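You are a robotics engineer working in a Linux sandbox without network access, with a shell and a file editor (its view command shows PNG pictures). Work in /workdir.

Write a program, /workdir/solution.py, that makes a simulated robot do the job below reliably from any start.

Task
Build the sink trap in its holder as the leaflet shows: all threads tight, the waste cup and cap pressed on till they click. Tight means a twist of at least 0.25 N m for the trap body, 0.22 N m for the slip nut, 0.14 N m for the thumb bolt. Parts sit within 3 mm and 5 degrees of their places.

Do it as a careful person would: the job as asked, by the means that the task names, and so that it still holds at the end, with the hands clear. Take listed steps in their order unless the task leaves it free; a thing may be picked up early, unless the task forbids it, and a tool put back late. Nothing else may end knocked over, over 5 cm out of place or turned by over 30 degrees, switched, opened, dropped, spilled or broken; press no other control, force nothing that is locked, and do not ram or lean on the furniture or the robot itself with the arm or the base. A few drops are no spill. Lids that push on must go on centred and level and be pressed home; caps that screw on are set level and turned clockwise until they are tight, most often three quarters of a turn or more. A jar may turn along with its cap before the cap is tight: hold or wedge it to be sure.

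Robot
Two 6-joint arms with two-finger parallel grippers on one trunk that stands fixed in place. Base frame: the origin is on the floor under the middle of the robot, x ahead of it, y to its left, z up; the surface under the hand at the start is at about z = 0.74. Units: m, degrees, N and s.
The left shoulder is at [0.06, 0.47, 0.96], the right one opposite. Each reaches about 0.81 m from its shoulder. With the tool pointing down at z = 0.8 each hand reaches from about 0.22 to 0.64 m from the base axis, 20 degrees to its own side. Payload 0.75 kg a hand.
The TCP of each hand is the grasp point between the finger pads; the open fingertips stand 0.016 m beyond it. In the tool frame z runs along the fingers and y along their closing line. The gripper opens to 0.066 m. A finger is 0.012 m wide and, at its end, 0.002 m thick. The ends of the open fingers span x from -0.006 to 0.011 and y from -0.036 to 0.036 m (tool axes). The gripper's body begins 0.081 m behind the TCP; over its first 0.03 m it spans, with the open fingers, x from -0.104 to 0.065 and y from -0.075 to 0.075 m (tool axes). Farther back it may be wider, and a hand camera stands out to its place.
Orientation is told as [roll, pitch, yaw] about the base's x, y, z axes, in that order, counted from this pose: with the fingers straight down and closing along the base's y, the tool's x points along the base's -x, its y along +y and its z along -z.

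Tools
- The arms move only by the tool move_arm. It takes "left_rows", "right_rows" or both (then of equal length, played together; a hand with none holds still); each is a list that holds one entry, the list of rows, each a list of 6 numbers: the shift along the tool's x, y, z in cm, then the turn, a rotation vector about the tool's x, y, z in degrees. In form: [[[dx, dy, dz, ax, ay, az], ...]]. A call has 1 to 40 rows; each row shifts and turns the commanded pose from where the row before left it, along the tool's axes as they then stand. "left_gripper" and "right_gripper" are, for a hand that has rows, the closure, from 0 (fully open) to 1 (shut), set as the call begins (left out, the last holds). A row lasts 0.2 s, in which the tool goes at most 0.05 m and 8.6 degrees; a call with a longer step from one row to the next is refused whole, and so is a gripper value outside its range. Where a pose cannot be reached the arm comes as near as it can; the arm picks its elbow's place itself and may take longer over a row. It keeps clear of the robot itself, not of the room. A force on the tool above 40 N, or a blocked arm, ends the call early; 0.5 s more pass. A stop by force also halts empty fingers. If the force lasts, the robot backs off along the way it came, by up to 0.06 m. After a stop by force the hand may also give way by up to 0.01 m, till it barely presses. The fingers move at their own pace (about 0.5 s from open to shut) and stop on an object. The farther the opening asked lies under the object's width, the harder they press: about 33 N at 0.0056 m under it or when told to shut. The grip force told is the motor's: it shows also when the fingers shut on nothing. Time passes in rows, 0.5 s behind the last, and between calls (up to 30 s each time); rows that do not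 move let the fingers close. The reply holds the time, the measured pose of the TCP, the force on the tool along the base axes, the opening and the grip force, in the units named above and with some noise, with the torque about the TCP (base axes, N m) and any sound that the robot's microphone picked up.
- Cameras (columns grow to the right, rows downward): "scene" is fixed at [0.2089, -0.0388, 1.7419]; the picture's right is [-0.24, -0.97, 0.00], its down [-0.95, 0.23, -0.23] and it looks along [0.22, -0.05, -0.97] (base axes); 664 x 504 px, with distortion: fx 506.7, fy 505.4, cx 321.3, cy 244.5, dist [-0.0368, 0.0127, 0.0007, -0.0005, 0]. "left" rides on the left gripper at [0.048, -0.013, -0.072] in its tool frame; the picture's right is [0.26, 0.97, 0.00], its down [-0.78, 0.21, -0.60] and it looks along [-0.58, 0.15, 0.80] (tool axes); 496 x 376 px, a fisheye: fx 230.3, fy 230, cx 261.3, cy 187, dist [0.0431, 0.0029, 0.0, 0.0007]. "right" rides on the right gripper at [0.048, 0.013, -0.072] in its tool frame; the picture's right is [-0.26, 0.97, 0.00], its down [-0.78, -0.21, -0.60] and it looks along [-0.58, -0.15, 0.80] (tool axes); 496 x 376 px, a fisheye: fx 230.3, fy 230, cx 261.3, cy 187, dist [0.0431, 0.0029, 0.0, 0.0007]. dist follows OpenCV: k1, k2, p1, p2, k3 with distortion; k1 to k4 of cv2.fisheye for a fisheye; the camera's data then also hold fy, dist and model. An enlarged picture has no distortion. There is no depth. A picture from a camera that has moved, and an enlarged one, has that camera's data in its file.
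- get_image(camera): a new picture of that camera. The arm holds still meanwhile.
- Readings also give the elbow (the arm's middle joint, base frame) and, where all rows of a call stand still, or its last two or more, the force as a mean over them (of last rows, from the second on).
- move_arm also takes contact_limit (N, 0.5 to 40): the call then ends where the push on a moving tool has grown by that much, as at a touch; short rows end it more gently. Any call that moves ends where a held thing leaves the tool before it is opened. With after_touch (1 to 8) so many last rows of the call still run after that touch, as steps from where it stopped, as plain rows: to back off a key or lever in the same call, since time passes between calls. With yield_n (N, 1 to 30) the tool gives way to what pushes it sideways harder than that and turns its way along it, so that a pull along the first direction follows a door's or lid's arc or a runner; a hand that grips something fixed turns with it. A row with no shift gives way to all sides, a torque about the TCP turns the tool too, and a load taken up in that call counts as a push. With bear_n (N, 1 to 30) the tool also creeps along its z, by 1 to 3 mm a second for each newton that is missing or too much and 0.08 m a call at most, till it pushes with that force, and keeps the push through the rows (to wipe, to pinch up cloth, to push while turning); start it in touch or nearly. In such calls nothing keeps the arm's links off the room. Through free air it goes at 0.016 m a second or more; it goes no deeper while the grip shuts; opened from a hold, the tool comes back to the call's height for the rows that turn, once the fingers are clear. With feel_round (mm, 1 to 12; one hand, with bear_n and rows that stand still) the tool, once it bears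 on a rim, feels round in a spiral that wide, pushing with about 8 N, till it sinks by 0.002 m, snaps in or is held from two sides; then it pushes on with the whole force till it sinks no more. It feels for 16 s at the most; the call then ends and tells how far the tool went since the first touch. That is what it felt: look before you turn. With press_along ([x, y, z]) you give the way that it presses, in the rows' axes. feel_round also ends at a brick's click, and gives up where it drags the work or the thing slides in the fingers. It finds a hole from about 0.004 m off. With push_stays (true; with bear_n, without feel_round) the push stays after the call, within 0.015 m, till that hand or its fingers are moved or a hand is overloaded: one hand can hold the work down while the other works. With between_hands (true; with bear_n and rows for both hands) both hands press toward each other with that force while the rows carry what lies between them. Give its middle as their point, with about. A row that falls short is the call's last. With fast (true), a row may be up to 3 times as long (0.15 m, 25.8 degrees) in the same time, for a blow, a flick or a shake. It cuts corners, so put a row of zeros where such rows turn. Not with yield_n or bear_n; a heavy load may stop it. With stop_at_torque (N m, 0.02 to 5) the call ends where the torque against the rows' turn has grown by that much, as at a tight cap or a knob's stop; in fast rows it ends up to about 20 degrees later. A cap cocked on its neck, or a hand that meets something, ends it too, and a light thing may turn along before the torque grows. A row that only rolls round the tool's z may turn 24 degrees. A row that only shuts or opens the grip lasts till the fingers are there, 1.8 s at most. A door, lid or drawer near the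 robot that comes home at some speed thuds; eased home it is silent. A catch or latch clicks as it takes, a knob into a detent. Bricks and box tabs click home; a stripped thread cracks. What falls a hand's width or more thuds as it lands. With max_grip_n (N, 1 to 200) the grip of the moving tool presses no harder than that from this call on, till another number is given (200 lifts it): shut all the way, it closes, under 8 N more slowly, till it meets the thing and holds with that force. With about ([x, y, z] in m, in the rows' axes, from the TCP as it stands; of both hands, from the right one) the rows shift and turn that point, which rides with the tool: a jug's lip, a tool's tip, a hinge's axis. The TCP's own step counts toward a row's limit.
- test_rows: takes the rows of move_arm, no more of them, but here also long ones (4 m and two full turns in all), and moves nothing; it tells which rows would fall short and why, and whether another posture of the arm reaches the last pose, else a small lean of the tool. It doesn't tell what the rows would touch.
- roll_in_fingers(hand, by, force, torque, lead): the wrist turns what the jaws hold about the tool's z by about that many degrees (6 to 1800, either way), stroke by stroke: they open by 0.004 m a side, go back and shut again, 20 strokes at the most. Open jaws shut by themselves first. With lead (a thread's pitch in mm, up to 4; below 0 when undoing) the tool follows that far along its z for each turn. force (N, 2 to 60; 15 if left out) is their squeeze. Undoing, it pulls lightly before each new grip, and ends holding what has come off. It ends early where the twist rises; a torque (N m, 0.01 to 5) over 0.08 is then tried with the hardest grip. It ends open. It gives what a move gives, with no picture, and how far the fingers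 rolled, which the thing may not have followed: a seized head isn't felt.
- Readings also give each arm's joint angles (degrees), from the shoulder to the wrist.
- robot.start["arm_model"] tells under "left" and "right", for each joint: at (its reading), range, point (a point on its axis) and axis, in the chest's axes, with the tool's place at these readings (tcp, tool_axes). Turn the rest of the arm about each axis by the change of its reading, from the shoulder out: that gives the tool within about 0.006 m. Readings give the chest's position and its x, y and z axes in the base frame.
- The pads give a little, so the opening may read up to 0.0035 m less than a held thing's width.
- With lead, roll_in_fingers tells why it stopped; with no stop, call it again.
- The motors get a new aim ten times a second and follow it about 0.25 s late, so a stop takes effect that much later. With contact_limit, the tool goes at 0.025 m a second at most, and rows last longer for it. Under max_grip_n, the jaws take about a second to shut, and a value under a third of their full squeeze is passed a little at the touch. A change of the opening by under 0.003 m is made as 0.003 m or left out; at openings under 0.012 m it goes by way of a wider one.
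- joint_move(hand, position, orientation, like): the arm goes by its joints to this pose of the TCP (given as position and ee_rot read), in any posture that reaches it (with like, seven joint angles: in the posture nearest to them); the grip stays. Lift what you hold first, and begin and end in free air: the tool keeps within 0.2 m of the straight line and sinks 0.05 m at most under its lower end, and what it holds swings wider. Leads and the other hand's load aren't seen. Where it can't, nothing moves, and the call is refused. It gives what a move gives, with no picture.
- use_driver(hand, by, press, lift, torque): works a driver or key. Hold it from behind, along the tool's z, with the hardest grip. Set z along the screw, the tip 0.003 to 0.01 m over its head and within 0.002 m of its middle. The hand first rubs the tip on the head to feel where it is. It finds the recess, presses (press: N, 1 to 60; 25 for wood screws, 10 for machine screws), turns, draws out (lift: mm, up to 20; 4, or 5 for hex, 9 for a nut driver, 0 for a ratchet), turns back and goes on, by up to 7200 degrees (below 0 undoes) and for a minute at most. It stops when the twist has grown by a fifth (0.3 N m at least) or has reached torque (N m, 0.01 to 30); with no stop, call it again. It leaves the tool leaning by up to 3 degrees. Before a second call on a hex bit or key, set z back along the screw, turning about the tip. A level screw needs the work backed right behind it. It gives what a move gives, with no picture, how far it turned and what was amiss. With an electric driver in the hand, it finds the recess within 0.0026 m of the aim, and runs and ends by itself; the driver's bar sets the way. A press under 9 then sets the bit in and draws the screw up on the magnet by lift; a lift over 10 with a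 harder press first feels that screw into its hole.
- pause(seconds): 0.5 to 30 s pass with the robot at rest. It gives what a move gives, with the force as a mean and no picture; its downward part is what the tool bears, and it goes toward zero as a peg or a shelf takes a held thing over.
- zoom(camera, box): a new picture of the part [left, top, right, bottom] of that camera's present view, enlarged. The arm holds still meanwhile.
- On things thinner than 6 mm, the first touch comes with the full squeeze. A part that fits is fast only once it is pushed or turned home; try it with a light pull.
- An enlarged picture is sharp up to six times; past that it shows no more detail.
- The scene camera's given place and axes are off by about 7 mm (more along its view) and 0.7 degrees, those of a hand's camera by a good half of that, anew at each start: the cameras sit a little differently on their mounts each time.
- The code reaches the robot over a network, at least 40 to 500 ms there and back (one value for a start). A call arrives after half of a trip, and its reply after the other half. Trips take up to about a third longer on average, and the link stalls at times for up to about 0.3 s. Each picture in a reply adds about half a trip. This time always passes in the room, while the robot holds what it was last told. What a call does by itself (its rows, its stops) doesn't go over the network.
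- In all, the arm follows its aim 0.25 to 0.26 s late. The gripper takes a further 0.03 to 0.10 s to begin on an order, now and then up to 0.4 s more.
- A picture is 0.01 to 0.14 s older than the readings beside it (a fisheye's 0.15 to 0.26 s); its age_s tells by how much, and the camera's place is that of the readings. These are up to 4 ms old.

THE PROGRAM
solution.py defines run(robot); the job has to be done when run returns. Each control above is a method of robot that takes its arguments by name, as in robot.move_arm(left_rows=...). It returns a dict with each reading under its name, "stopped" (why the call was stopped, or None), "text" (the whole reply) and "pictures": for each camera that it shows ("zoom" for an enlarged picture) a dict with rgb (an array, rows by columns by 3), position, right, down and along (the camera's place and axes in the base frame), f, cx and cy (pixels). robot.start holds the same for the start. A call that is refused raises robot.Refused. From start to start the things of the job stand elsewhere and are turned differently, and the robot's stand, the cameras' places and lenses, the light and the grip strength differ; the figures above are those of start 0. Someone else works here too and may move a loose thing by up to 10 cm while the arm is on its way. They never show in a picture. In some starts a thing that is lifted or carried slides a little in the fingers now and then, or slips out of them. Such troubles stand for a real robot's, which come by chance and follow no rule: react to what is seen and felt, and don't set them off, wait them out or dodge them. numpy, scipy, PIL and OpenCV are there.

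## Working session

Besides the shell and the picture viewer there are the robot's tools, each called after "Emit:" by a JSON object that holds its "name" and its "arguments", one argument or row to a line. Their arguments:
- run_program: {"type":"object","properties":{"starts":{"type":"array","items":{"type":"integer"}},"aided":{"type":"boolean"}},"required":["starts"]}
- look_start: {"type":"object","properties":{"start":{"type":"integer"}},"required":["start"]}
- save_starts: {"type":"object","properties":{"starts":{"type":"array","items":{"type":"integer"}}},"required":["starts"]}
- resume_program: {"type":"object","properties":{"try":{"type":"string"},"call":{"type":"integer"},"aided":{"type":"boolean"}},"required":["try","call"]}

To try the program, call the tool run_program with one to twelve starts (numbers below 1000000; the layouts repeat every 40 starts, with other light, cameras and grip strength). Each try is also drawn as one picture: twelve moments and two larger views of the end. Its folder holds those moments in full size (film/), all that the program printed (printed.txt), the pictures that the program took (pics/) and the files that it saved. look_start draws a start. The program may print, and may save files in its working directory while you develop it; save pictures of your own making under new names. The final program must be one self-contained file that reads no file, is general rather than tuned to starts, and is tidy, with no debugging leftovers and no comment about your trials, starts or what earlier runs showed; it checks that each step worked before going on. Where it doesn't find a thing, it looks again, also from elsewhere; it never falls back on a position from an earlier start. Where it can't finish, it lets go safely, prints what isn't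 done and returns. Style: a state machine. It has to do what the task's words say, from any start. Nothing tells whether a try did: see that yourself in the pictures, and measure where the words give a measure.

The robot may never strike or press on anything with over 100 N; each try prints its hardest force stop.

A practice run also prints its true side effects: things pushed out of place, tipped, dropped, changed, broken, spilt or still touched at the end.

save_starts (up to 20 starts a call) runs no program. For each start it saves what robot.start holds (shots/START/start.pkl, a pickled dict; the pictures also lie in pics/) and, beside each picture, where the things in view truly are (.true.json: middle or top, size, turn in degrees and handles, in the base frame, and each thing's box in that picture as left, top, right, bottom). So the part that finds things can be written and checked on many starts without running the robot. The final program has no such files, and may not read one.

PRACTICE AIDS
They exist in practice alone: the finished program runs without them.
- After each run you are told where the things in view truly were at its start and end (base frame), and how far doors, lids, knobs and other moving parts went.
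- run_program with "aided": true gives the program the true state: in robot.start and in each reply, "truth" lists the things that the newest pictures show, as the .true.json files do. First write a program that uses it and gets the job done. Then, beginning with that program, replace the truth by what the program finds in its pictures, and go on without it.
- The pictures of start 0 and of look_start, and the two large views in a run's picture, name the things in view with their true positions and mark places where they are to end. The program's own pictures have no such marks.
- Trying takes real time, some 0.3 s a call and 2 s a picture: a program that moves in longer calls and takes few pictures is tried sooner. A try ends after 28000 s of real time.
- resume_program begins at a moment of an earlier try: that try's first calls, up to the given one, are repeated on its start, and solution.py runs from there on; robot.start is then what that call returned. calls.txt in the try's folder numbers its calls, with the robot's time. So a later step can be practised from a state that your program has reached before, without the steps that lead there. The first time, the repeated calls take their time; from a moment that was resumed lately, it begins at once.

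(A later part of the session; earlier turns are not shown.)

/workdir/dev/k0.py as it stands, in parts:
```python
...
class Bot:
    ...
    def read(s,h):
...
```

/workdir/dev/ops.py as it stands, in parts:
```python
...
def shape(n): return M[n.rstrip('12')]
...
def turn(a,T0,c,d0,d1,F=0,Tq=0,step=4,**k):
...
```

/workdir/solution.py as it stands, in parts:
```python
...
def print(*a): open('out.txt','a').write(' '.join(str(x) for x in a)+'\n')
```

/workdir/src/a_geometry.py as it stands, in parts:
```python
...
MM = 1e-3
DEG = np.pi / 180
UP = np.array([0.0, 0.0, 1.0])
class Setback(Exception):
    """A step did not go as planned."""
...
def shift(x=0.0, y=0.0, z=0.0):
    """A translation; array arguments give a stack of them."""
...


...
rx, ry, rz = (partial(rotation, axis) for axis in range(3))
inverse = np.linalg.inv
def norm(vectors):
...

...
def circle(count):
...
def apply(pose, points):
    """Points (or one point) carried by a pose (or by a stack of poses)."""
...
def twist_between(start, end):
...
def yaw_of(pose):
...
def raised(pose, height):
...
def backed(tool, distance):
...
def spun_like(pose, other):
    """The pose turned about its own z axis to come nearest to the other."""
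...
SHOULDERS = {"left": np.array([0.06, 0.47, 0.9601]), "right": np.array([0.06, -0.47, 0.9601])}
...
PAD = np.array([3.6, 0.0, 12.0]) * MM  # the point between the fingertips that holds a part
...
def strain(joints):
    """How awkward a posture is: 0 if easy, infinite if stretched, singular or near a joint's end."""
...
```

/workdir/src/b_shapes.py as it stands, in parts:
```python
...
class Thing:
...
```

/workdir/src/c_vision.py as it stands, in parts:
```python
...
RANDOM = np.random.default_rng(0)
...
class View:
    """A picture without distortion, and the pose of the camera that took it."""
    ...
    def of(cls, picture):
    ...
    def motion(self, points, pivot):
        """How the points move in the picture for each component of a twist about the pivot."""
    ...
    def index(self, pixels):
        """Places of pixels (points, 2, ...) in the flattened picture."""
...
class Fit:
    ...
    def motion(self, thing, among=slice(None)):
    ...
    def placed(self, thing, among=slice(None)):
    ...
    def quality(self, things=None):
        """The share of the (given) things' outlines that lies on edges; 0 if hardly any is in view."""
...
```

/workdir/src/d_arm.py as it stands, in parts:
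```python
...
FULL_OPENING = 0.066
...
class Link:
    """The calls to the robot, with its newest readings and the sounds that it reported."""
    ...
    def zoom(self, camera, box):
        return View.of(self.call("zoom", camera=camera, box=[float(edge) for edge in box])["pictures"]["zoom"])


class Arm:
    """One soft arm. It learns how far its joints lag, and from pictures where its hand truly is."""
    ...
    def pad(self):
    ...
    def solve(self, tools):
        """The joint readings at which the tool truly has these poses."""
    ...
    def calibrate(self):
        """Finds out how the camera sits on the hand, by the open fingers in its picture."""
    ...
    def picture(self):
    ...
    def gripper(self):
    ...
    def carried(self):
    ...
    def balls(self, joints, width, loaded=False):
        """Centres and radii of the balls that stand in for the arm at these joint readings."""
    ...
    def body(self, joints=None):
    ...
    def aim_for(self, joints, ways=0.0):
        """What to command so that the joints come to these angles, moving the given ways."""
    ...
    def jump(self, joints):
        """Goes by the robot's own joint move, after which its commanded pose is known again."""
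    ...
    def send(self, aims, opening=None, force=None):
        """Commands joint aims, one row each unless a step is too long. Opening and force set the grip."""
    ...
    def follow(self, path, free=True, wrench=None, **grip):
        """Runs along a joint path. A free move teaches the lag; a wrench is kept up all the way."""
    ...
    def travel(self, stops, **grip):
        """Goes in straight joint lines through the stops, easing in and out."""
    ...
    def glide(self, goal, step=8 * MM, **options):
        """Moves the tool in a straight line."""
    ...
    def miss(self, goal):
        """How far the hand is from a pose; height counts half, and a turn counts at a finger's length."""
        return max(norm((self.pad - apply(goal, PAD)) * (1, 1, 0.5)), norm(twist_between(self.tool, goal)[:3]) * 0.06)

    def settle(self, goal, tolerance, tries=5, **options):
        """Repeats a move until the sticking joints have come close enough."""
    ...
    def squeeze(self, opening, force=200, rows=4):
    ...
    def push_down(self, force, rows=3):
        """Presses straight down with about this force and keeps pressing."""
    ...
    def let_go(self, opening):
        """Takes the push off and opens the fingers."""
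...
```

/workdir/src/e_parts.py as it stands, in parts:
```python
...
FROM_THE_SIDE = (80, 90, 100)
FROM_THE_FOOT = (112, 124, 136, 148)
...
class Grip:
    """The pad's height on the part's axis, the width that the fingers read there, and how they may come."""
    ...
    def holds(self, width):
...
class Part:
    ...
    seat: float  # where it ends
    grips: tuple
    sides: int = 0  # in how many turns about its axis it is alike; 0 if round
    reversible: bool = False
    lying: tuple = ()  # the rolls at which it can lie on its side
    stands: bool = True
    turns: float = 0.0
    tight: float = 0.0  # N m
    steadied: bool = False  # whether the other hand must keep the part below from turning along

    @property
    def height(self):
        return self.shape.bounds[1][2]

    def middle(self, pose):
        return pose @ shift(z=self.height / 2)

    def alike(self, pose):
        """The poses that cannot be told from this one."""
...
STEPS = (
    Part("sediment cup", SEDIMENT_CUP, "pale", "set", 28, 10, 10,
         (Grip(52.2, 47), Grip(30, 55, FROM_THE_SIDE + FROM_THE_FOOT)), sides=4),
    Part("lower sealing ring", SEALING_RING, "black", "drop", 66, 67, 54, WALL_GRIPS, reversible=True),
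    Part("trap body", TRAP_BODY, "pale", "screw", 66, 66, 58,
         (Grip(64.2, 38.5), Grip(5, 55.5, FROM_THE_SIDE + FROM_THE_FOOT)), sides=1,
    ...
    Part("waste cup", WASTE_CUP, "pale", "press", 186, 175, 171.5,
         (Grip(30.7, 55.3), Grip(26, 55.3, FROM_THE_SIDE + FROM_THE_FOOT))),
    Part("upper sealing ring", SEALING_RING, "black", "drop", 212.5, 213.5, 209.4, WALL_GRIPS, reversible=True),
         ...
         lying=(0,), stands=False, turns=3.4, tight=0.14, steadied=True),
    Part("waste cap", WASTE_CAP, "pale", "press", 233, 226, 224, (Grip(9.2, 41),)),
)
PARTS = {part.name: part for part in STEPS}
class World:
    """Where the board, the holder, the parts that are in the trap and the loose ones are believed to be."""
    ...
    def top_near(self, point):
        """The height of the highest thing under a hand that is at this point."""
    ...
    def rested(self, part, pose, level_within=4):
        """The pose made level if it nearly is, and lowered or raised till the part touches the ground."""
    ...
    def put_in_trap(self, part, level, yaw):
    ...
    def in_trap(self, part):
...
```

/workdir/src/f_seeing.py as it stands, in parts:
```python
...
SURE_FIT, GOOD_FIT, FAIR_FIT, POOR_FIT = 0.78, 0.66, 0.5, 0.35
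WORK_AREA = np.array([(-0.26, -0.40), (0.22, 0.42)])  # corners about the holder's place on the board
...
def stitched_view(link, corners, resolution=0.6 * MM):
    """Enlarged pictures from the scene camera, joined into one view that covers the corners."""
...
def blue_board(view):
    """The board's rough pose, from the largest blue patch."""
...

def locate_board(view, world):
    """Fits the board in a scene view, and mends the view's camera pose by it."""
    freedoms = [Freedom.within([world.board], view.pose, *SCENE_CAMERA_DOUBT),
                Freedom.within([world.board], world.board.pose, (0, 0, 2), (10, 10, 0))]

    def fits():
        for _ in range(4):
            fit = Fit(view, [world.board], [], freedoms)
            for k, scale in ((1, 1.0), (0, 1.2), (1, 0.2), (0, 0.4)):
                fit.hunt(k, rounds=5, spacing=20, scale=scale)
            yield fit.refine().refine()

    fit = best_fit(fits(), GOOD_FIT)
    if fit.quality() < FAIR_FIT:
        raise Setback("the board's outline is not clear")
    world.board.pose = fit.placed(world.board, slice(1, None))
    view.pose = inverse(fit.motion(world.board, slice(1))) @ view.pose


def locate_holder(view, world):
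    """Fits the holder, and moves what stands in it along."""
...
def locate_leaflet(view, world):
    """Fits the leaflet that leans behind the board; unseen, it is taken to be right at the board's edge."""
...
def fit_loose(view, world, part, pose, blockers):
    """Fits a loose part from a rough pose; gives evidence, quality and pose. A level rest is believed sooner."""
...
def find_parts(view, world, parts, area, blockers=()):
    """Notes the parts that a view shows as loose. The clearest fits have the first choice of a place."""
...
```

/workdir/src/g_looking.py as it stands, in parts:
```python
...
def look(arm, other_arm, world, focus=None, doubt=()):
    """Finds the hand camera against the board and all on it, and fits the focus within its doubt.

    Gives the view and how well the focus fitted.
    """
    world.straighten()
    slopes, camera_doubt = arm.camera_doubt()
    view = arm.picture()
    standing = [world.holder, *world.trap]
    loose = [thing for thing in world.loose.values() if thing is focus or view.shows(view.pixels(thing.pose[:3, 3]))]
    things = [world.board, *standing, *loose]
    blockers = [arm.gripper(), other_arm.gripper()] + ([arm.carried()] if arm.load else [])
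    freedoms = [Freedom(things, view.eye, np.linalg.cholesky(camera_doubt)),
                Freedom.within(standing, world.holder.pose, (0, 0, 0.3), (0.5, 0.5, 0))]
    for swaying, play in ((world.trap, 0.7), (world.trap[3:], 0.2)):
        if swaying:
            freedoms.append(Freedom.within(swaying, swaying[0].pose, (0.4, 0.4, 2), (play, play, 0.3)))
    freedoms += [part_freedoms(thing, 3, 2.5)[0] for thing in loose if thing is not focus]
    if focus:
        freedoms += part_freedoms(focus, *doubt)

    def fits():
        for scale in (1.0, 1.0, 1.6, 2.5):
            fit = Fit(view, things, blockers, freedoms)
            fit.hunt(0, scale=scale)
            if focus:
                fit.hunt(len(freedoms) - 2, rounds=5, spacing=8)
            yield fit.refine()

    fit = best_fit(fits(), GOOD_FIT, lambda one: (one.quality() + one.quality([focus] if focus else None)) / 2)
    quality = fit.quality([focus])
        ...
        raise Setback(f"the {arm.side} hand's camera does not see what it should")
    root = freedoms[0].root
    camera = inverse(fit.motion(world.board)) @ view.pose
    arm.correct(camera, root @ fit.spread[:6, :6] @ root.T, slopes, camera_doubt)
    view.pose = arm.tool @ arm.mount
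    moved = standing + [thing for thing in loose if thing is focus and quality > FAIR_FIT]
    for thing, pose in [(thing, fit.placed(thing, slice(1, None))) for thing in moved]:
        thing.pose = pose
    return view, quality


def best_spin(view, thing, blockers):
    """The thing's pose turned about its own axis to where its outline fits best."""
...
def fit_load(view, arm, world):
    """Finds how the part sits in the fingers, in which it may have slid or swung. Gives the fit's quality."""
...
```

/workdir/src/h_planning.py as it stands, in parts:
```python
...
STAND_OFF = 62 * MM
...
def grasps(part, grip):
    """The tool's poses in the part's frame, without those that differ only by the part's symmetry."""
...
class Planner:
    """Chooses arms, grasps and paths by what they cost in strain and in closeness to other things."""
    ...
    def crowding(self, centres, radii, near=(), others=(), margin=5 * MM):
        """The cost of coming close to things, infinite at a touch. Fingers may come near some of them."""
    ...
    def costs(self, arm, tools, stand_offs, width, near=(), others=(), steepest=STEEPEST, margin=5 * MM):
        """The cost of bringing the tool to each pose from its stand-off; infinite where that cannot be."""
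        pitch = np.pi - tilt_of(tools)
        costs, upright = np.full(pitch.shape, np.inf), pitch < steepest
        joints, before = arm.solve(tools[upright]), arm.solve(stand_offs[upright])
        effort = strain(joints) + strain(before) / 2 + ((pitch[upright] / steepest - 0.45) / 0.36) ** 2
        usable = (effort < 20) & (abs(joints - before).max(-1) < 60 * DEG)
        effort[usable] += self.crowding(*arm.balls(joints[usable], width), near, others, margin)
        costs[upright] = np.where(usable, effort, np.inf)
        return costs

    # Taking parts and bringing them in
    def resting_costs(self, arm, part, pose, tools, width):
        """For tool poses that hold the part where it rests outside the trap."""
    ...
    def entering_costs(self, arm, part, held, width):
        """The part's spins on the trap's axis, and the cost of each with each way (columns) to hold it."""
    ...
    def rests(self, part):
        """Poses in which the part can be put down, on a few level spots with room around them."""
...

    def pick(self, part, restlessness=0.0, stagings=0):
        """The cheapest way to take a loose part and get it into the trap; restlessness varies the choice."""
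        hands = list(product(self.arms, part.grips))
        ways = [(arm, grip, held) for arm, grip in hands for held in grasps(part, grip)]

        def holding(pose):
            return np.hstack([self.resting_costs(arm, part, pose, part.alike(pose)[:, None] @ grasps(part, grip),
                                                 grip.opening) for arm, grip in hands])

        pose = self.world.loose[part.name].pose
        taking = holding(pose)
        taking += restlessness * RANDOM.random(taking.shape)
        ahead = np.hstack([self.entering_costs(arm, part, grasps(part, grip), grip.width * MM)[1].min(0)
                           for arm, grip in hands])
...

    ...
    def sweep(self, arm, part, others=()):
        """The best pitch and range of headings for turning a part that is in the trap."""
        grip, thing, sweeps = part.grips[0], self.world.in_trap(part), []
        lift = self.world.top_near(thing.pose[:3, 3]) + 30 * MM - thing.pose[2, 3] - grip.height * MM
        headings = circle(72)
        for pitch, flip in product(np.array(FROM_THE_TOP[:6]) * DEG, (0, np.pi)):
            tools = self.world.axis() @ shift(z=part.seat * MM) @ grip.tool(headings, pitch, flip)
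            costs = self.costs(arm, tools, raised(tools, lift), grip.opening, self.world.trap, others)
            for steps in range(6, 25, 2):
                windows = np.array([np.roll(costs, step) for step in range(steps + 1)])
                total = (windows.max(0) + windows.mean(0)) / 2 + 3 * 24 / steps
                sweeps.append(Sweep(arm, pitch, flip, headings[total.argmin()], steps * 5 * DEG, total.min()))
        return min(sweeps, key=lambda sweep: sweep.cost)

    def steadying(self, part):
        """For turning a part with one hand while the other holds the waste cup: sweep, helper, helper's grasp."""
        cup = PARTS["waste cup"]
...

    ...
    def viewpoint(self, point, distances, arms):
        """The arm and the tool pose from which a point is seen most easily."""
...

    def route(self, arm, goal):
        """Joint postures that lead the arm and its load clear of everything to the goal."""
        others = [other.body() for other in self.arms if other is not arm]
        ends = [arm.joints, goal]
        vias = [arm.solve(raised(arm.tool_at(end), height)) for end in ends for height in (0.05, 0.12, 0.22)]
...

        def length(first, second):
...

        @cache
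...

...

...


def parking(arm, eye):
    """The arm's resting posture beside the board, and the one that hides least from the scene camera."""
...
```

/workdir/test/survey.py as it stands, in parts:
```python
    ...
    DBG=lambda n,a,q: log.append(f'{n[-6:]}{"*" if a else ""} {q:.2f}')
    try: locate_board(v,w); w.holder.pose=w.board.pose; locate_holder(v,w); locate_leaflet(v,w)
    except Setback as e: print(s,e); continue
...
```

```bash
cd /workdir; python3 - <<'E'
def sub(f,a,b):
    s=open(f).read(); assert s.count(a)==1,(f,a,s.count(a)); open(f,'w').write(s.replace(a,b))
f='src/h_planning.py'
sub(f,"""        effort[usable] += self.crowding(*arm.balls(joints[usable], width), near, others, margin)
""","""        effort[usable] += self.crowding(*arm.balls(joints[usable], width), near, others, margin)
        usable &= effort < 20
        effort[usable] += self.crowding(*arm.balls(before[usable], width), (), others, margin + 12 * MM) / 2
""")
sub(f,"""    def pick(self, part, restlessness=0.0, stagings=0):""","""    def put_down(self, arm, part, rests):
        \"\"\"The easiest pose, among those like the rests, in which the arm can put its load down.\"\"\"
        def cheapest(rest):
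            poses = part.alike(rest)
            costs = self.resting_costs(arm, part, rest, poses @ inverse(arm.load.pose), arm.width + 16 * MM)
            return costs.min(), poses[costs.argmin()]

        return min(map(cheapest, rests), key=lambda entry: entry[0], default=(np.inf, None))

    def pick(self, part, restlessness=0.0, stagings=0):""")
sub(f,"""        lift = self.world.top_near(thing.pose[:3, 3]) + 30 * MM - thing.pose[2, 3] - grip.height * MM
        headings = circle(72)
""","""        headings = circle(72)
""")
sub(f,"""        grip, thing, sweeps = part.grips[0], self.world.in_trap(part), []
""","""        grip, sweeps = part.grips[0], []
""")
sub(f,"""            costs = self.costs(arm, tools, raised(tools, lift), grip.opening, self.world.trap, others)
            for steps in range(6, 25, 2):
                windows = np.array([np.roll(costs, step) for step in range(steps + 1)])
                total = (windows.max(0) + windows.mean(0)) / 2 + 3 * 24 / steps
""","""            costs = self.costs(arm, tools, backed(tools, STAND_OFF), grip.opening, self.world.trap, others)
            for steps in range(6, 25, 2):
                windows = np.array([np.roll(costs, step) for step in range(steps + 1)])
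                total = (windows.max(0) + windows.mean(0)) / 2 + 3 * 24 / steps + 1.5 * (flip > 0)
""")
sub(f,"""        others = [other.body() for other in self.arms if other is not arm]
        ends =""","""        if not np.isfinite(goal).all():
            raise Setback(f"the {arm.side} arm cannot reach so far")
        others = [other.body() for other in self.arms if other is not arm]
        ends =""")
sub(f,"""    def route(self, arm, goal):""","""    def way_out(self, arm):
        \"\"\"Where the hand goes to get clear of the work: back along its fingers or else up; with a load, up.\"\"\"
        lowest = apply(arm.carried().pose, arm.load.shape.skin)[:, 2].min() if arm.load else arm.pad[2]
        lifted = raised(arm.tool, max(self.world.top_near(arm.pad) + 30 * MM - lowest, 10 * MM))
        ways = np.array([lifted] if arm.load else [backed(arm.tool, STAND_OFF), lifted, backed(arm.tool, 30 * MM)])
        others = [other.body() for other in self.arms if other is not arm]
        joints = arm.solve(ways)
        costs = np.minimum(strain(joints), 30) + np.where(np.isfinite(joints).all(1), 6 * np.arange(len(ways)), np.inf)
        costs += np.minimum(self.crowding(*arm.balls(np.nan_to_num(joints), arm.width), (), others), 60)
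        return ways[costs.argmin()]

    def route(self, arm, goal):""")

f='src/g_looking.py'
sub(f,"""    Gives the view and how well the focus fitted.
""","""    Gives the fit, which tells how well each thing showed.
""")
sub(f,"""    return view, quality
""","""    if focus:
        focus.pose = best_spin(view, focus, blockers + [thing for thing in standing if thing is not focus])
    arm.has_bearings = True
    return fit
""")
f='src/f_seeing.py'
sub(f,'''def locate_board(view, world):
    """Fits the board in a scene view, and mends the view's camera pose by it."""''','''def locate_board(view, world, anew):
    """Fits the board in a scene view, and mends the view's camera pose by it. Once found, the board stays put."""''')
sub(f,"""    world.board.pose = fit.placed(world.board, slice(1, None))
    view.pose = inverse(fit.motion(world.board, slice(1))) @ view.pose
""","""    seen = fit.placed(world.board)
    if anew:
        world.board.pose = world.holder.pose = fit.placed(world.board, slice(1, None))
    view.pose = world.board.pose @ inverse(seen) @ view.pose
""")
sub('test/survey.py',"locate_board(v,w);","locate_board(v,w,True);")
f='src/d_arm.py'
sub(f,'''        """How far the hand is from a pose; height counts half, and a turn counts at a finger's length."""
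        return max(norm((self.pad - apply(goal, PAD)) * (1, 1, 0.5)), norm(twist_between(self.tool, goal)[:3]) * 0.06)
''','''        """How far the pad or the load's foot is off; height counts half, and a turn counts at a finger's length."""
        point = self.load.pose[:3, 3] if self.load else PAD
        offset = apply(self.tool, point) - apply(goal, point)
        return max(norm(offset * (1, 1, 0.5)), norm(twist_between(self.tool, goal)[:3]) * 0.06)
''')
f='src/e_parts.py'
sub(f,"""    steadied: bool = False  # whether the other hand must keep the part below from turning along
""","""    steadied: bool = False  # whether the other hand must keep the part below from turning along
    poke: Grip = None  # how the fingertips stand on it to press it home without holding it
""")
sub(f,"""Grip(26, 55.3, FROM_THE_SIDE + FROM_THE_FOOT))),""","""Grip(26, 55.3, FROM_THE_SIDE + FROM_THE_FOOT)), poke=Grip(44, 46.5)),""")
sub(f,"""(Grip(9.2, 41),)),""","""(Grip(9.2, 41),), poke=Grip(19.5, 8)),""")
E
cat > src/i_hands.py <<'E'
# ------------------------------------------------------------------------------------------- hands

HOVER = 30  # mm over the trap's mouth at which a part arrives
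NUDGES = np.array([(0, 0), (0, 0), (1, 0), (-1, 0), (0, 1), (0, -1)]) * 1.2 * MM
THREAD_PUSH = np.r_[0, 0, 0, -3 * UP]
TURN_STEP = 7 * DEG
PRESS_FORCES = (8, 14, 20, 25, 30)


@dataclass
class Progress:
    """What has happened so far to the part that is being put in."""
    sounds_before: int
    setbacks: int = 0
    searches: int = 0
    replans: int = 0
    stagings: int = 0
    turned: float = 0.0
    tight: bool = False


class Hands:
    """The moves that the steps are made of."""

    def __init__(self, link, world):
        self.link, self.world = link, world
        self.arms = [Arm(link, side) for side in SHOULDERS]
        self.planner = Planner(world, self.arms)
        self.parkings = {arm.side: parking(arm, View.of(link.robot.start["pictures"]["scene"]).eye)
                         for arm in self.arms}

    # Getting about and looking

    def other(self, arm):
        return self.arms[1 - self.arms.index(arm)]

    def go(self, arm, tool, **grip):
        arm.travel(self.planner.route(arm, arm.solve(tool)), **grip)

    def park(self, arm, out_of_sight=False):
        posture = self.parkings[arm.side][out_of_sight]
        if abs(arm.joints - posture).max() > 5 * DEG:
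            arm.travel(self.planner.route(arm, posture))

    def look(self, arm, focus=None, doubt=()):
        return look(arm, self.other(arm), self.world, focus, doubt)

    def look_at_trap(self, arm, focus=None, doubt=()):
        fit = self.look(arm, focus, doubt)
        if fit.quality([thing for thing in (self.world.holder, *self.world.trap) if thing is not focus]) < POOR_FIT:
            raise Setback("the trap is not where it was")
        return fit

    def face(self, point, distances, arms):
        """Brings one of the arms' cameras over a point, with the other arm out of the way. Gives that arm."""
        arm, tool = self.planner.viewpoint(point, distances, arms)
        self.park(self.other(arm))
        self.go(arm, tool, **({} if arm.load else {"opening": FULL_OPENING}))
        return arm

    def take_bearings(self, arm, scatter):
        """A first look at the holder and the board, from a safe distance."""
        point = self.world.holder.pose[:3, 3] + np.r_[RANDOM.normal(0, scatter, 2), 0]
        self.face(point + UP * (self.world.top_near(point) - point[2]) / 2, (0.13, 0.17, 0.21), [arm])
        if not (arm.calibrated or arm.load):
            arm.calibrate()
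        self.look_at_trap(arm)

    def release(self, arm, opening):
        arm.let_go(opening)
        arm.load = None
        arm.glide(self.planner.way_out(arm), free=False)

    # Carrying

    def check_load(self, arm, view):
        if arm.width < 0.8 * MM or fit_load(view, arm, self.world) < FAIR_FIT:
            raise Setback("it is not in the fingers as it should be")

    def close_in(self, arm, tool):
        """Brings the open fingers round what they are to hold."""
        arm.settle(backed(tool, 12 * MM), 1.5 * MM, tries=3)
        arm.settle(tool, MM, tries=4, free=False)

    def lift(self, arm, thing, grip):
        """Shuts the fingers on a loose part and lifts it."""
        arm.squeeze(0, rows=5)
        if not grip.holds(arm.width):
            raise Setback(f"the fingers closed to {arm.width / MM:.0f} mm on it")
        arm.load = Thing(thing.name, thing.shape, inverse(arm.tool) @ self.world.loose.pop(thing.name).pose)
        arm.glide(self.planner.way_out(arm))
        self.check_load(arm, arm.picture())

    def put_down(self, arm, part, rest):
        self.go(arm, raised(rest, 35 * MM) @ inverse(arm.load.pose))
        for height in (12 * MM, -0.5 * MM):
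            self.check_load(arm, self.look(arm).view)
            arm.settle(raised(rest, height) @ inverse(arm.load.pose), 1.2 * MM, tries=3, free=height > 0)
        self.world.loose[part.name] = Thing(part.name, part.shape, self.world.rested(part, arm.carried().pose, 15))
        self.release(arm, min(arm.width + 16 * MM, FULL_OPENING))

    def align(self, arm, goal, tolerance):
        """Moves and looks in turn till the load is seen to be at its goal, which each look renews."""
        for _ in range(3):
            arm.settle(goal(), tolerance, tries=3)
            self.check_load(arm, self.look_at_trap(arm).view)
            if arm.miss(goal()) < 2 * tolerance:
                break
        arm.settle(goal(), tolerance, tries=4)

    def sinks_to(self, arm, tool):
        """Lowers the load, and tells whether it got there."""
        for _ in range(3):
            arm.glide(tool, step=4 * MM, free=False)
            if arm.pad[2] - apply(tool, PAD)[2] < 2.7 * MM:
                return True
        return False

    def enter(self, arm, part, spin):
        """Brings the load over the trap and lowers it as far as it goes without force."""
        def tool(level, nudge=(0, 0)):
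            return shift(*nudge) @ self.world.axis() @ shift(z=level * MM) @ rz(spin) @ inverse(arm.load.pose)

        self.go(arm, tool(part.mouth + HOVER))
        self.align(arm, partial(tool, part.mouth + HOVER), 4 * MM)
        self.align(arm, partial(tool, part.mouth + 12), 1.5 * MM)
        for nudge in NUDGES:
            self.align(arm, partial(tool, part.mouth + 4, nudge), 0.7 * MM)
            levels = np.arange(part.mouth - 5, part.entry + 1.5, -12)
            if all(self.sinks_to(arm, tool(level, nudge)) for level in levels):
                self.sinks_to(arm, tool(part.entry, nudge))
                return
        raise Setback("it does not go in")

    # Pressing and screwing

    def clicked(self, progress):
        return any("snap" in sound or "click" in sound for sound in self.link.sounds[progress.sounds_before:])

    def press(self, arm, progress):
        """Pushes down harder and harder till the part clicks or the fingers slide."""
        height = arm.pad[2]
        for force in PRESS_FORCES:
            if self.clicked(progress) or height - arm.pad[2] > 9 * MM:
                break
            arm.push_down(force)

    def reach_in(self, arm, tool, opening):
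        """Brings the fingers to a pose on the trap, which each look renews."""
        self.go(arm, backed(tool(), STAND_OFF), opening=opening)
        self.look_at_trap(arm)
        arm.glide(backed(tool(), 28 * MM))
        self.look_at_trap(arm)
        self.close_in(arm, tool())

    def poke(self, part, progress):
        """Presses a part that sits loosely in the trap home with the fingertips."""
        def tool():
            return self.world.axis() @ shift(z=part.entry * MM + 4 * MM) @ held

        ways = [(arm, held) for arm in self.arms for held in grasps(part, part.poke)]
        costs = [self.planner.entering_costs(arm, part, held[None], part.poke.width * MM) for arm, held in ways]
        best = np.argmin([cost.min() for _, cost in costs])
        (arm, held), (spins, cost) = ways[best], costs[best]
        held = rz(spins[cost.argmin()]) @ held
        self.park(self.other(arm))
        self.reach_in(arm, tool, part.poke.width * MM)
        arm.glide(raised(tool(), -6 * MM), free=False)
        self.press(arm, progress)
        arm.send([arm.aim_for(arm.joints)] * 3)
        arm.glide(raised(tool(), 8 * MM), free=False)
        self.release(arm, FULL_OPENING)
        return arm

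    def start_thread(self, arm, progress):
        """Gives the part that the fingers hold on its thread a first turn."""
        axis, turns = self.world.axis(), np.arange(6) * TURN_STEP
        arm.push_down(3)
        arm.follow(arm.solve(axis @ rz(-turns) @ inverse(axis) @ arm.tool), wrench=THREAD_PUSH)
        progress.turned = turns[-1]

    def steady(self, arm, held):
        """Takes hold of the waste cup, so that it cannot turn."""
        self.reach_in(arm, lambda: self.world.axis() @ held, FULL_OPENING)
        arm.squeeze(0, rows=5)
        self.world.steadied = True
        if not PARTS["waste cup"].grips[1].holds(arm.width):
            raise Setback("the helping hand has no hold on the waste cup")

    def run_down(self, part, progress, turn):
        """Notes that a part went farther down its thread."""
        progress.turned += turn
        share = min(progress.turned / (part.turns * 2 * np.pi), 1)
        yaw = yaw_of(self.world.in_trap(part).pose) - turn
        self.world.put_in_trap(part, (part.entry + (part.seat - part.entry) * share) * MM, yaw)

    def tighten(self, part, sweep, progress):
        """Turns a part clockwise, stroke by stroke, till its twist has grown well beyond tight.

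        The joints' friction shows in the twist, so the first stroke learns it at each heading. While the
        thread runs free the grip is so light that it would slip; near the end the hand turns by steps.
        """
        arm, grip = sweep.arm, part.grips[0]
        turns = np.linspace(0, sweep.span, int(sweep.span / TURN_STEP) + 2)
        friction, end = np.full(len(turns), 0.1), part.turns * 2 * np.pi

        def tool(turn=0.0):
            level = self.world.axis() @ shift(z=self.world.levels[part.name])
            return level @ grip.tool(sweep.start - turn, sweep.pitch, sweep.flip)

        def stroke(stops, force):
            """Gives the twist beyond friction at each stop, and the last stop reached."""
            path, twists = arm.solve(tool(turns)), []
            arm.squeeze(0, force, rows=5)
            if not grip.holds(arm.width):
                raise Setback(f"the fingers closed to {arm.width / MM:.0f} mm on it")
            for last, stop in zip((0, *stops), stops):
                arm.follow(path[last + 1:stop + 1], wrench=THREAD_PUSH)
                twists.append(arm.twist_felt - friction[stop])
                if is_tight(twists, part.tight):
                    break
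            arm.let_go(grip.opening)
            self.run_down(part, progress, turns[stop])
            return twists, stop

        self.reach_in(arm, tool, grip.opening)
        every, careful, limit = list(range(1, len(turns))), False, progress.turned + end + 4 * np.pi
        for count in range(100):
            learning = count == 0 and progress.turned < end / 2
            careful |= progress.turned + sweep.span > end
            stepping = careful or learning
            twists, stop = stroke(every if stepping else every[-1:], 200 if stepping else 3 * part.tight / grip.width / MM)
            progress.tight = is_tight(twists, part.tight)
            if progress.tight or progress.turned > limit:
                break
            if learning:
                friction[1:] += twists
            careful |= not learning and twists[-1] > 0.5 * part.tight
            arm.follow(arm.solve(raised(tool(turns[stop - 1::-1]), 2 * MM)))
            if count % 2 == 0:
                self.look_at_trap(arm, self.world.in_trap(part), (0.2, 0.4, 1.0))
            arm.settle(tool(), 1.2 * MM, tries=3, free=False)
        self.release(arm, grip.opening)


def is_tight(twists, tight):
    """Whether the twist has gone well beyond tight, or has stayed beyond it while the fingers slip."""
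    return twists[-1] > 1.3 * tight + 0.04 or (len(twists) > 2 and min(twists[-3:]) > tight)


E
cat > src/j_job.py <<'E'
# --------------------------------------------------------------------------------------------- job

MOST_SETBACKS = 9  # for one part


class Job:
    """The state machine. Each state is a method that returns the next one, or None at the end."""

    def __init__(self, robot):
        self.link, self.world = Link(robot), World()
        self.hands = Hands(self.link, self.world)
        self.planner = self.hands.planner
        self.todo, self.progress = list(STEPS), Progress(0)
        self.board_found = False
        self.pick = None
        self.arm = None  # the one that last worked at the trap and still looks at it

    @property
    def part(self):
        return self.todo[0]

    def run(self, state):
        while state:
            try:
                state = state()
            except (Setback, ValueError, cv2.error) as setback:
                print(f"{self.part.name if self.todo else 'at the end'}: {setback}")
                self.progress.setbacks += 1
                state = self.recover if self.progress.setbacks <= MOST_SETBACKS and self.todo else self.give_up

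    def prepare(self):
        """Takes both arms off the board, and finds how their cameras sit."""
        for arm in self.hands.arms:
            arm.jump(self.hands.parkings[arm.side][0])
            arm.calibrate()
        return self.survey

    def survey(self):
        """Finds the board, the holder, the leaflet and the loose parts with the scene camera."""
        world, area = self.world, self.search_area()
        for arm in self.hands.arms:
            if self.board_found:
                self.hands.park(arm, out_of_sight=True)
            else:
                arm.travel([self.hands.parkings[arm.side][1]])
        if not self.board_found:
            size = View.of(self.link.robot.start["pictures"]["scene"]).size
            world.board.pose = blue_board(self.link.zoom("scene", (0, 0, *size)))
        corners = np.array([(x, y, z) for z, x, y in product((0, 0.08), area[:, 0], area[::-1, 1])])
        view = stitched_view(self.link, apply(world.board.pose, corners))
        locate_board(view, world, anew=not self.board_found)
        locate_holder(view, world)
        if not self.board_found:
            locate_leaflet(view, world)
        self.board_found = True
        for name, thing in list(world.loose.items()):
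            if fit_loose(view, world, PARTS[name], thing.pose, [world.holder, *world.trap])[1] < FAIR_FIT + 0.1:
                del world.loose[name]
        find_parts(view, world, self.unplaced(), area)
        world.sort_rings()
        return self.plan

    def search_area(self):
        return WORK_AREA + np.array([(-0.02, -0.08), (0.02, 0.08)]) * min(self.progress.searches, 2)

    def unplaced(self):
        elsewhere = [thing.name for thing in (*self.world.trap, *(arm.load for arm in self.hands.arms if arm.load))]
        return [part for part in self.todo if part.name not in elsewhere]

    def search(self):
        """Looks for the part with the hands' cameras, all over the table."""
        area = self.search_area()
        self.progress.searches += 1
        for y, x in product(np.linspace(*area[:, 1], 9)[1::2], np.linspace(*area[:, 0], 5)[1::2]):
            spot = np.array([x, y]) + RANDOM.normal(0, 15 * MM, 2)
            with suppress(Setback):
                arm = self.hands.face(apply(self.world.board.pose, np.r_[spot, 0]), (0.14, 0.2, 0.26), self.hands.arms)
                near = np.clip(spot + [(-0.16,), (0.16,)], *area)
                find_parts(arm.picture(), self.world, [self.part], near, [arm.gripper()])
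            if self.part.name in self.world.loose:
                return self.plan
        raise Setback("it is nowhere to be seen")

    def plan(self):
        """Decides how to go on with the part."""
        for arm in self.hands.arms:
            if not arm.has_bearings:
                self.hands.take_bearings(arm, 10 * MM * self.progress.setbacks)
        if self.pick and self.pick.arm.load:
            return self.insert if self.progress.setbacks % 2 and self.pick.rest is None else self.stage
        if self.part.name not in self.world.loose:
            return self.inspect
        self.pick = self.planner.pick(self.part, 1.5 * self.progress.setbacks, self.progress.stagings)
        return self.take

    def take(self):
        """Homes in on the part, grips it and lifts it."""
        part, pick, arm = self.part, self.pick, self.pick.arm
        thing, held = self.world.loose[part.name], inverse(pick.pose) @ pick.tool
        thing.pose, self.arm = pick.pose, None
        self.hands.park(self.hands.other(arm))
        self.hands.go(arm, backed(pick.tool, STAND_OFF), opening=pick.grip.opening)
        for doubt, distance in (((8, 3), 28 * MM), ((3, 1.5), None)):
            if self.hands.look(arm, thing, doubt).quality([thing]) < FAIR_FIT:
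                raise Setback("it is not where it was")
            if not part.sides:
                thing.pose = spun_like(thing.pose, pick.pose)
            change = twist_between(pick.tool, thing.pose @ held)
            if (norm(change[:3]) > 9 * DEG or norm(change[3:]) > 10 * MM) and self.progress.replans < 3:
                self.progress.replans += 1
                arm.glide(backed(pick.tool, STAND_OFF))
                return self.plan
            if distance:
                arm.glide(backed(thing.pose @ held, distance))
        self.hands.close_in(arm, thing.pose @ held)
        self.hands.lift(arm, thing, pick.grip)
        return self.insert if pick.rest is None else self.stage

    def stage(self):
        """Puts the part down where it can be taken in a better way."""
        arm = self.pick.arm
        cost, rest = self.planner.put_down(arm, self.part, [] if self.pick.rest is None else [self.pick.rest])
        if not np.isfinite(cost):
            cost, rest = self.planner.put_down(arm, self.part, self.planner.rests(self.part))
        if not np.isfinite(cost):
            raise Setback("there is no place to put it down")
        self.hands.park(self.hands.other(arm))
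        self.hands.put_down(arm, self.part, rest)
        self.progress.stagings += 1
        return self.plan

    def insert(self):
        """Brings the part into the trap; a thread gets its first turn and a push fit its push."""
        part, arm = self.part, self.pick.arm
        spins, costs = self.planner.entering_costs(arm, part, inverse(arm.load.pose)[None], arm.width)
        if not np.isfinite(costs.min()):
            return self.stage
        self.hands.park(self.hands.other(arm))
        self.hands.enter(arm, part, spins[costs.argmin()])
        level = part.seat if part.joining in ("set", "drop") else part.entry
        self.world.put_in_trap(part, level * MM, yaw_of(arm.carried().pose))
        arm.load, self.progress.turned = None, 0.0
        if part.joining == "screw":
            self.hands.start_thread(arm, part, self.progress)
        elif part.joining == "press":
            self.hands.press(arm, self.progress)
        self.hands.release(arm, self.pick.grip.opening)
        self.arm = arm
        return self.inspect

    def inspect(self):
        """Looks how the part sits in the trap, and decides what is left to do with it."""
        part, world = self.part, self.world
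        verdict, pose = self.hands.examine(self.arm, part, self.progress)
        self.arm = None
        if verdict == "missing":
            return self.search if self.progress.setbacks else self.recover
        if verdict == "astray":
            world.loose[part.name] = Thing(part.name, part.shape, pose)
            raise Setback("it does not sit right")
        if part.joining == "screw" and not self.progress.tight:
            return self.screw
        if part.joining == "press" and not self.hands.clicked(self.progress):
            return self.press
        print(f"{part.name}: done")
        self.todo.pop(0)
        self.progress = Progress(len(self.link.sounds))
        if not self.todo:
            return self.finish
        return self.plan if self.part.name in world.loose else self.survey

    def screw(self):
        part, hands = self.part, self.hands
        if part.steadied:
            sweep, helper, held = self.planner.steadying(part)
            hands.park(sweep.arm)
            hands.steady(helper, held)
        else:
            sweep = min((self.planner.sweep(arm, part) for arm in hands.arms), key=lambda sweep: sweep.cost)
            hands.park(hands.other(sweep.arm))
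        hands.tighten(part, sweep, self.progress)
        if part.steadied:
            hands.release(helper, FULL_OPENING)
            self.world.steadied = False
        if not self.progress.tight:
            raise Setback("it does not get tight")
        self.arm = sweep.arm
        return self.inspect

    def press(self):
        self.arm = self.hands.poke(self.part, self.progress)
        if not self.hands.clicked(self.progress):
            raise Setback("it does not click")
        return self.inspect

    def recover(self):
        """Brings the hands into free air and begins again with a look at everything."""
        self.arm = None
        self.hands.get_clear()
        return self.survey

    def finish(self):
        for arm in self.hands.arms:
            self.hands.park(arm)
        print("The sink trap is built.")

    def give_up(self):
        """Puts down what a hand holds, gets clear and says what is left."""
        for action in (self.hands.get_clear, self.unload, *(partial(self.hands.park, arm) for arm in self.hands.arms)):
            with suppress(Setback, ValueError):
                action()
        print("Not done:", ", ".join(part.name for part in self.todo) or "taking the arms back")

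    def unload(self):
        if self.pick and self.pick.arm.load:
            self.stage()


def run(robot):
    job = Job(robot)
    job.run(job.prepare)
E
```

```text
(no output)
```

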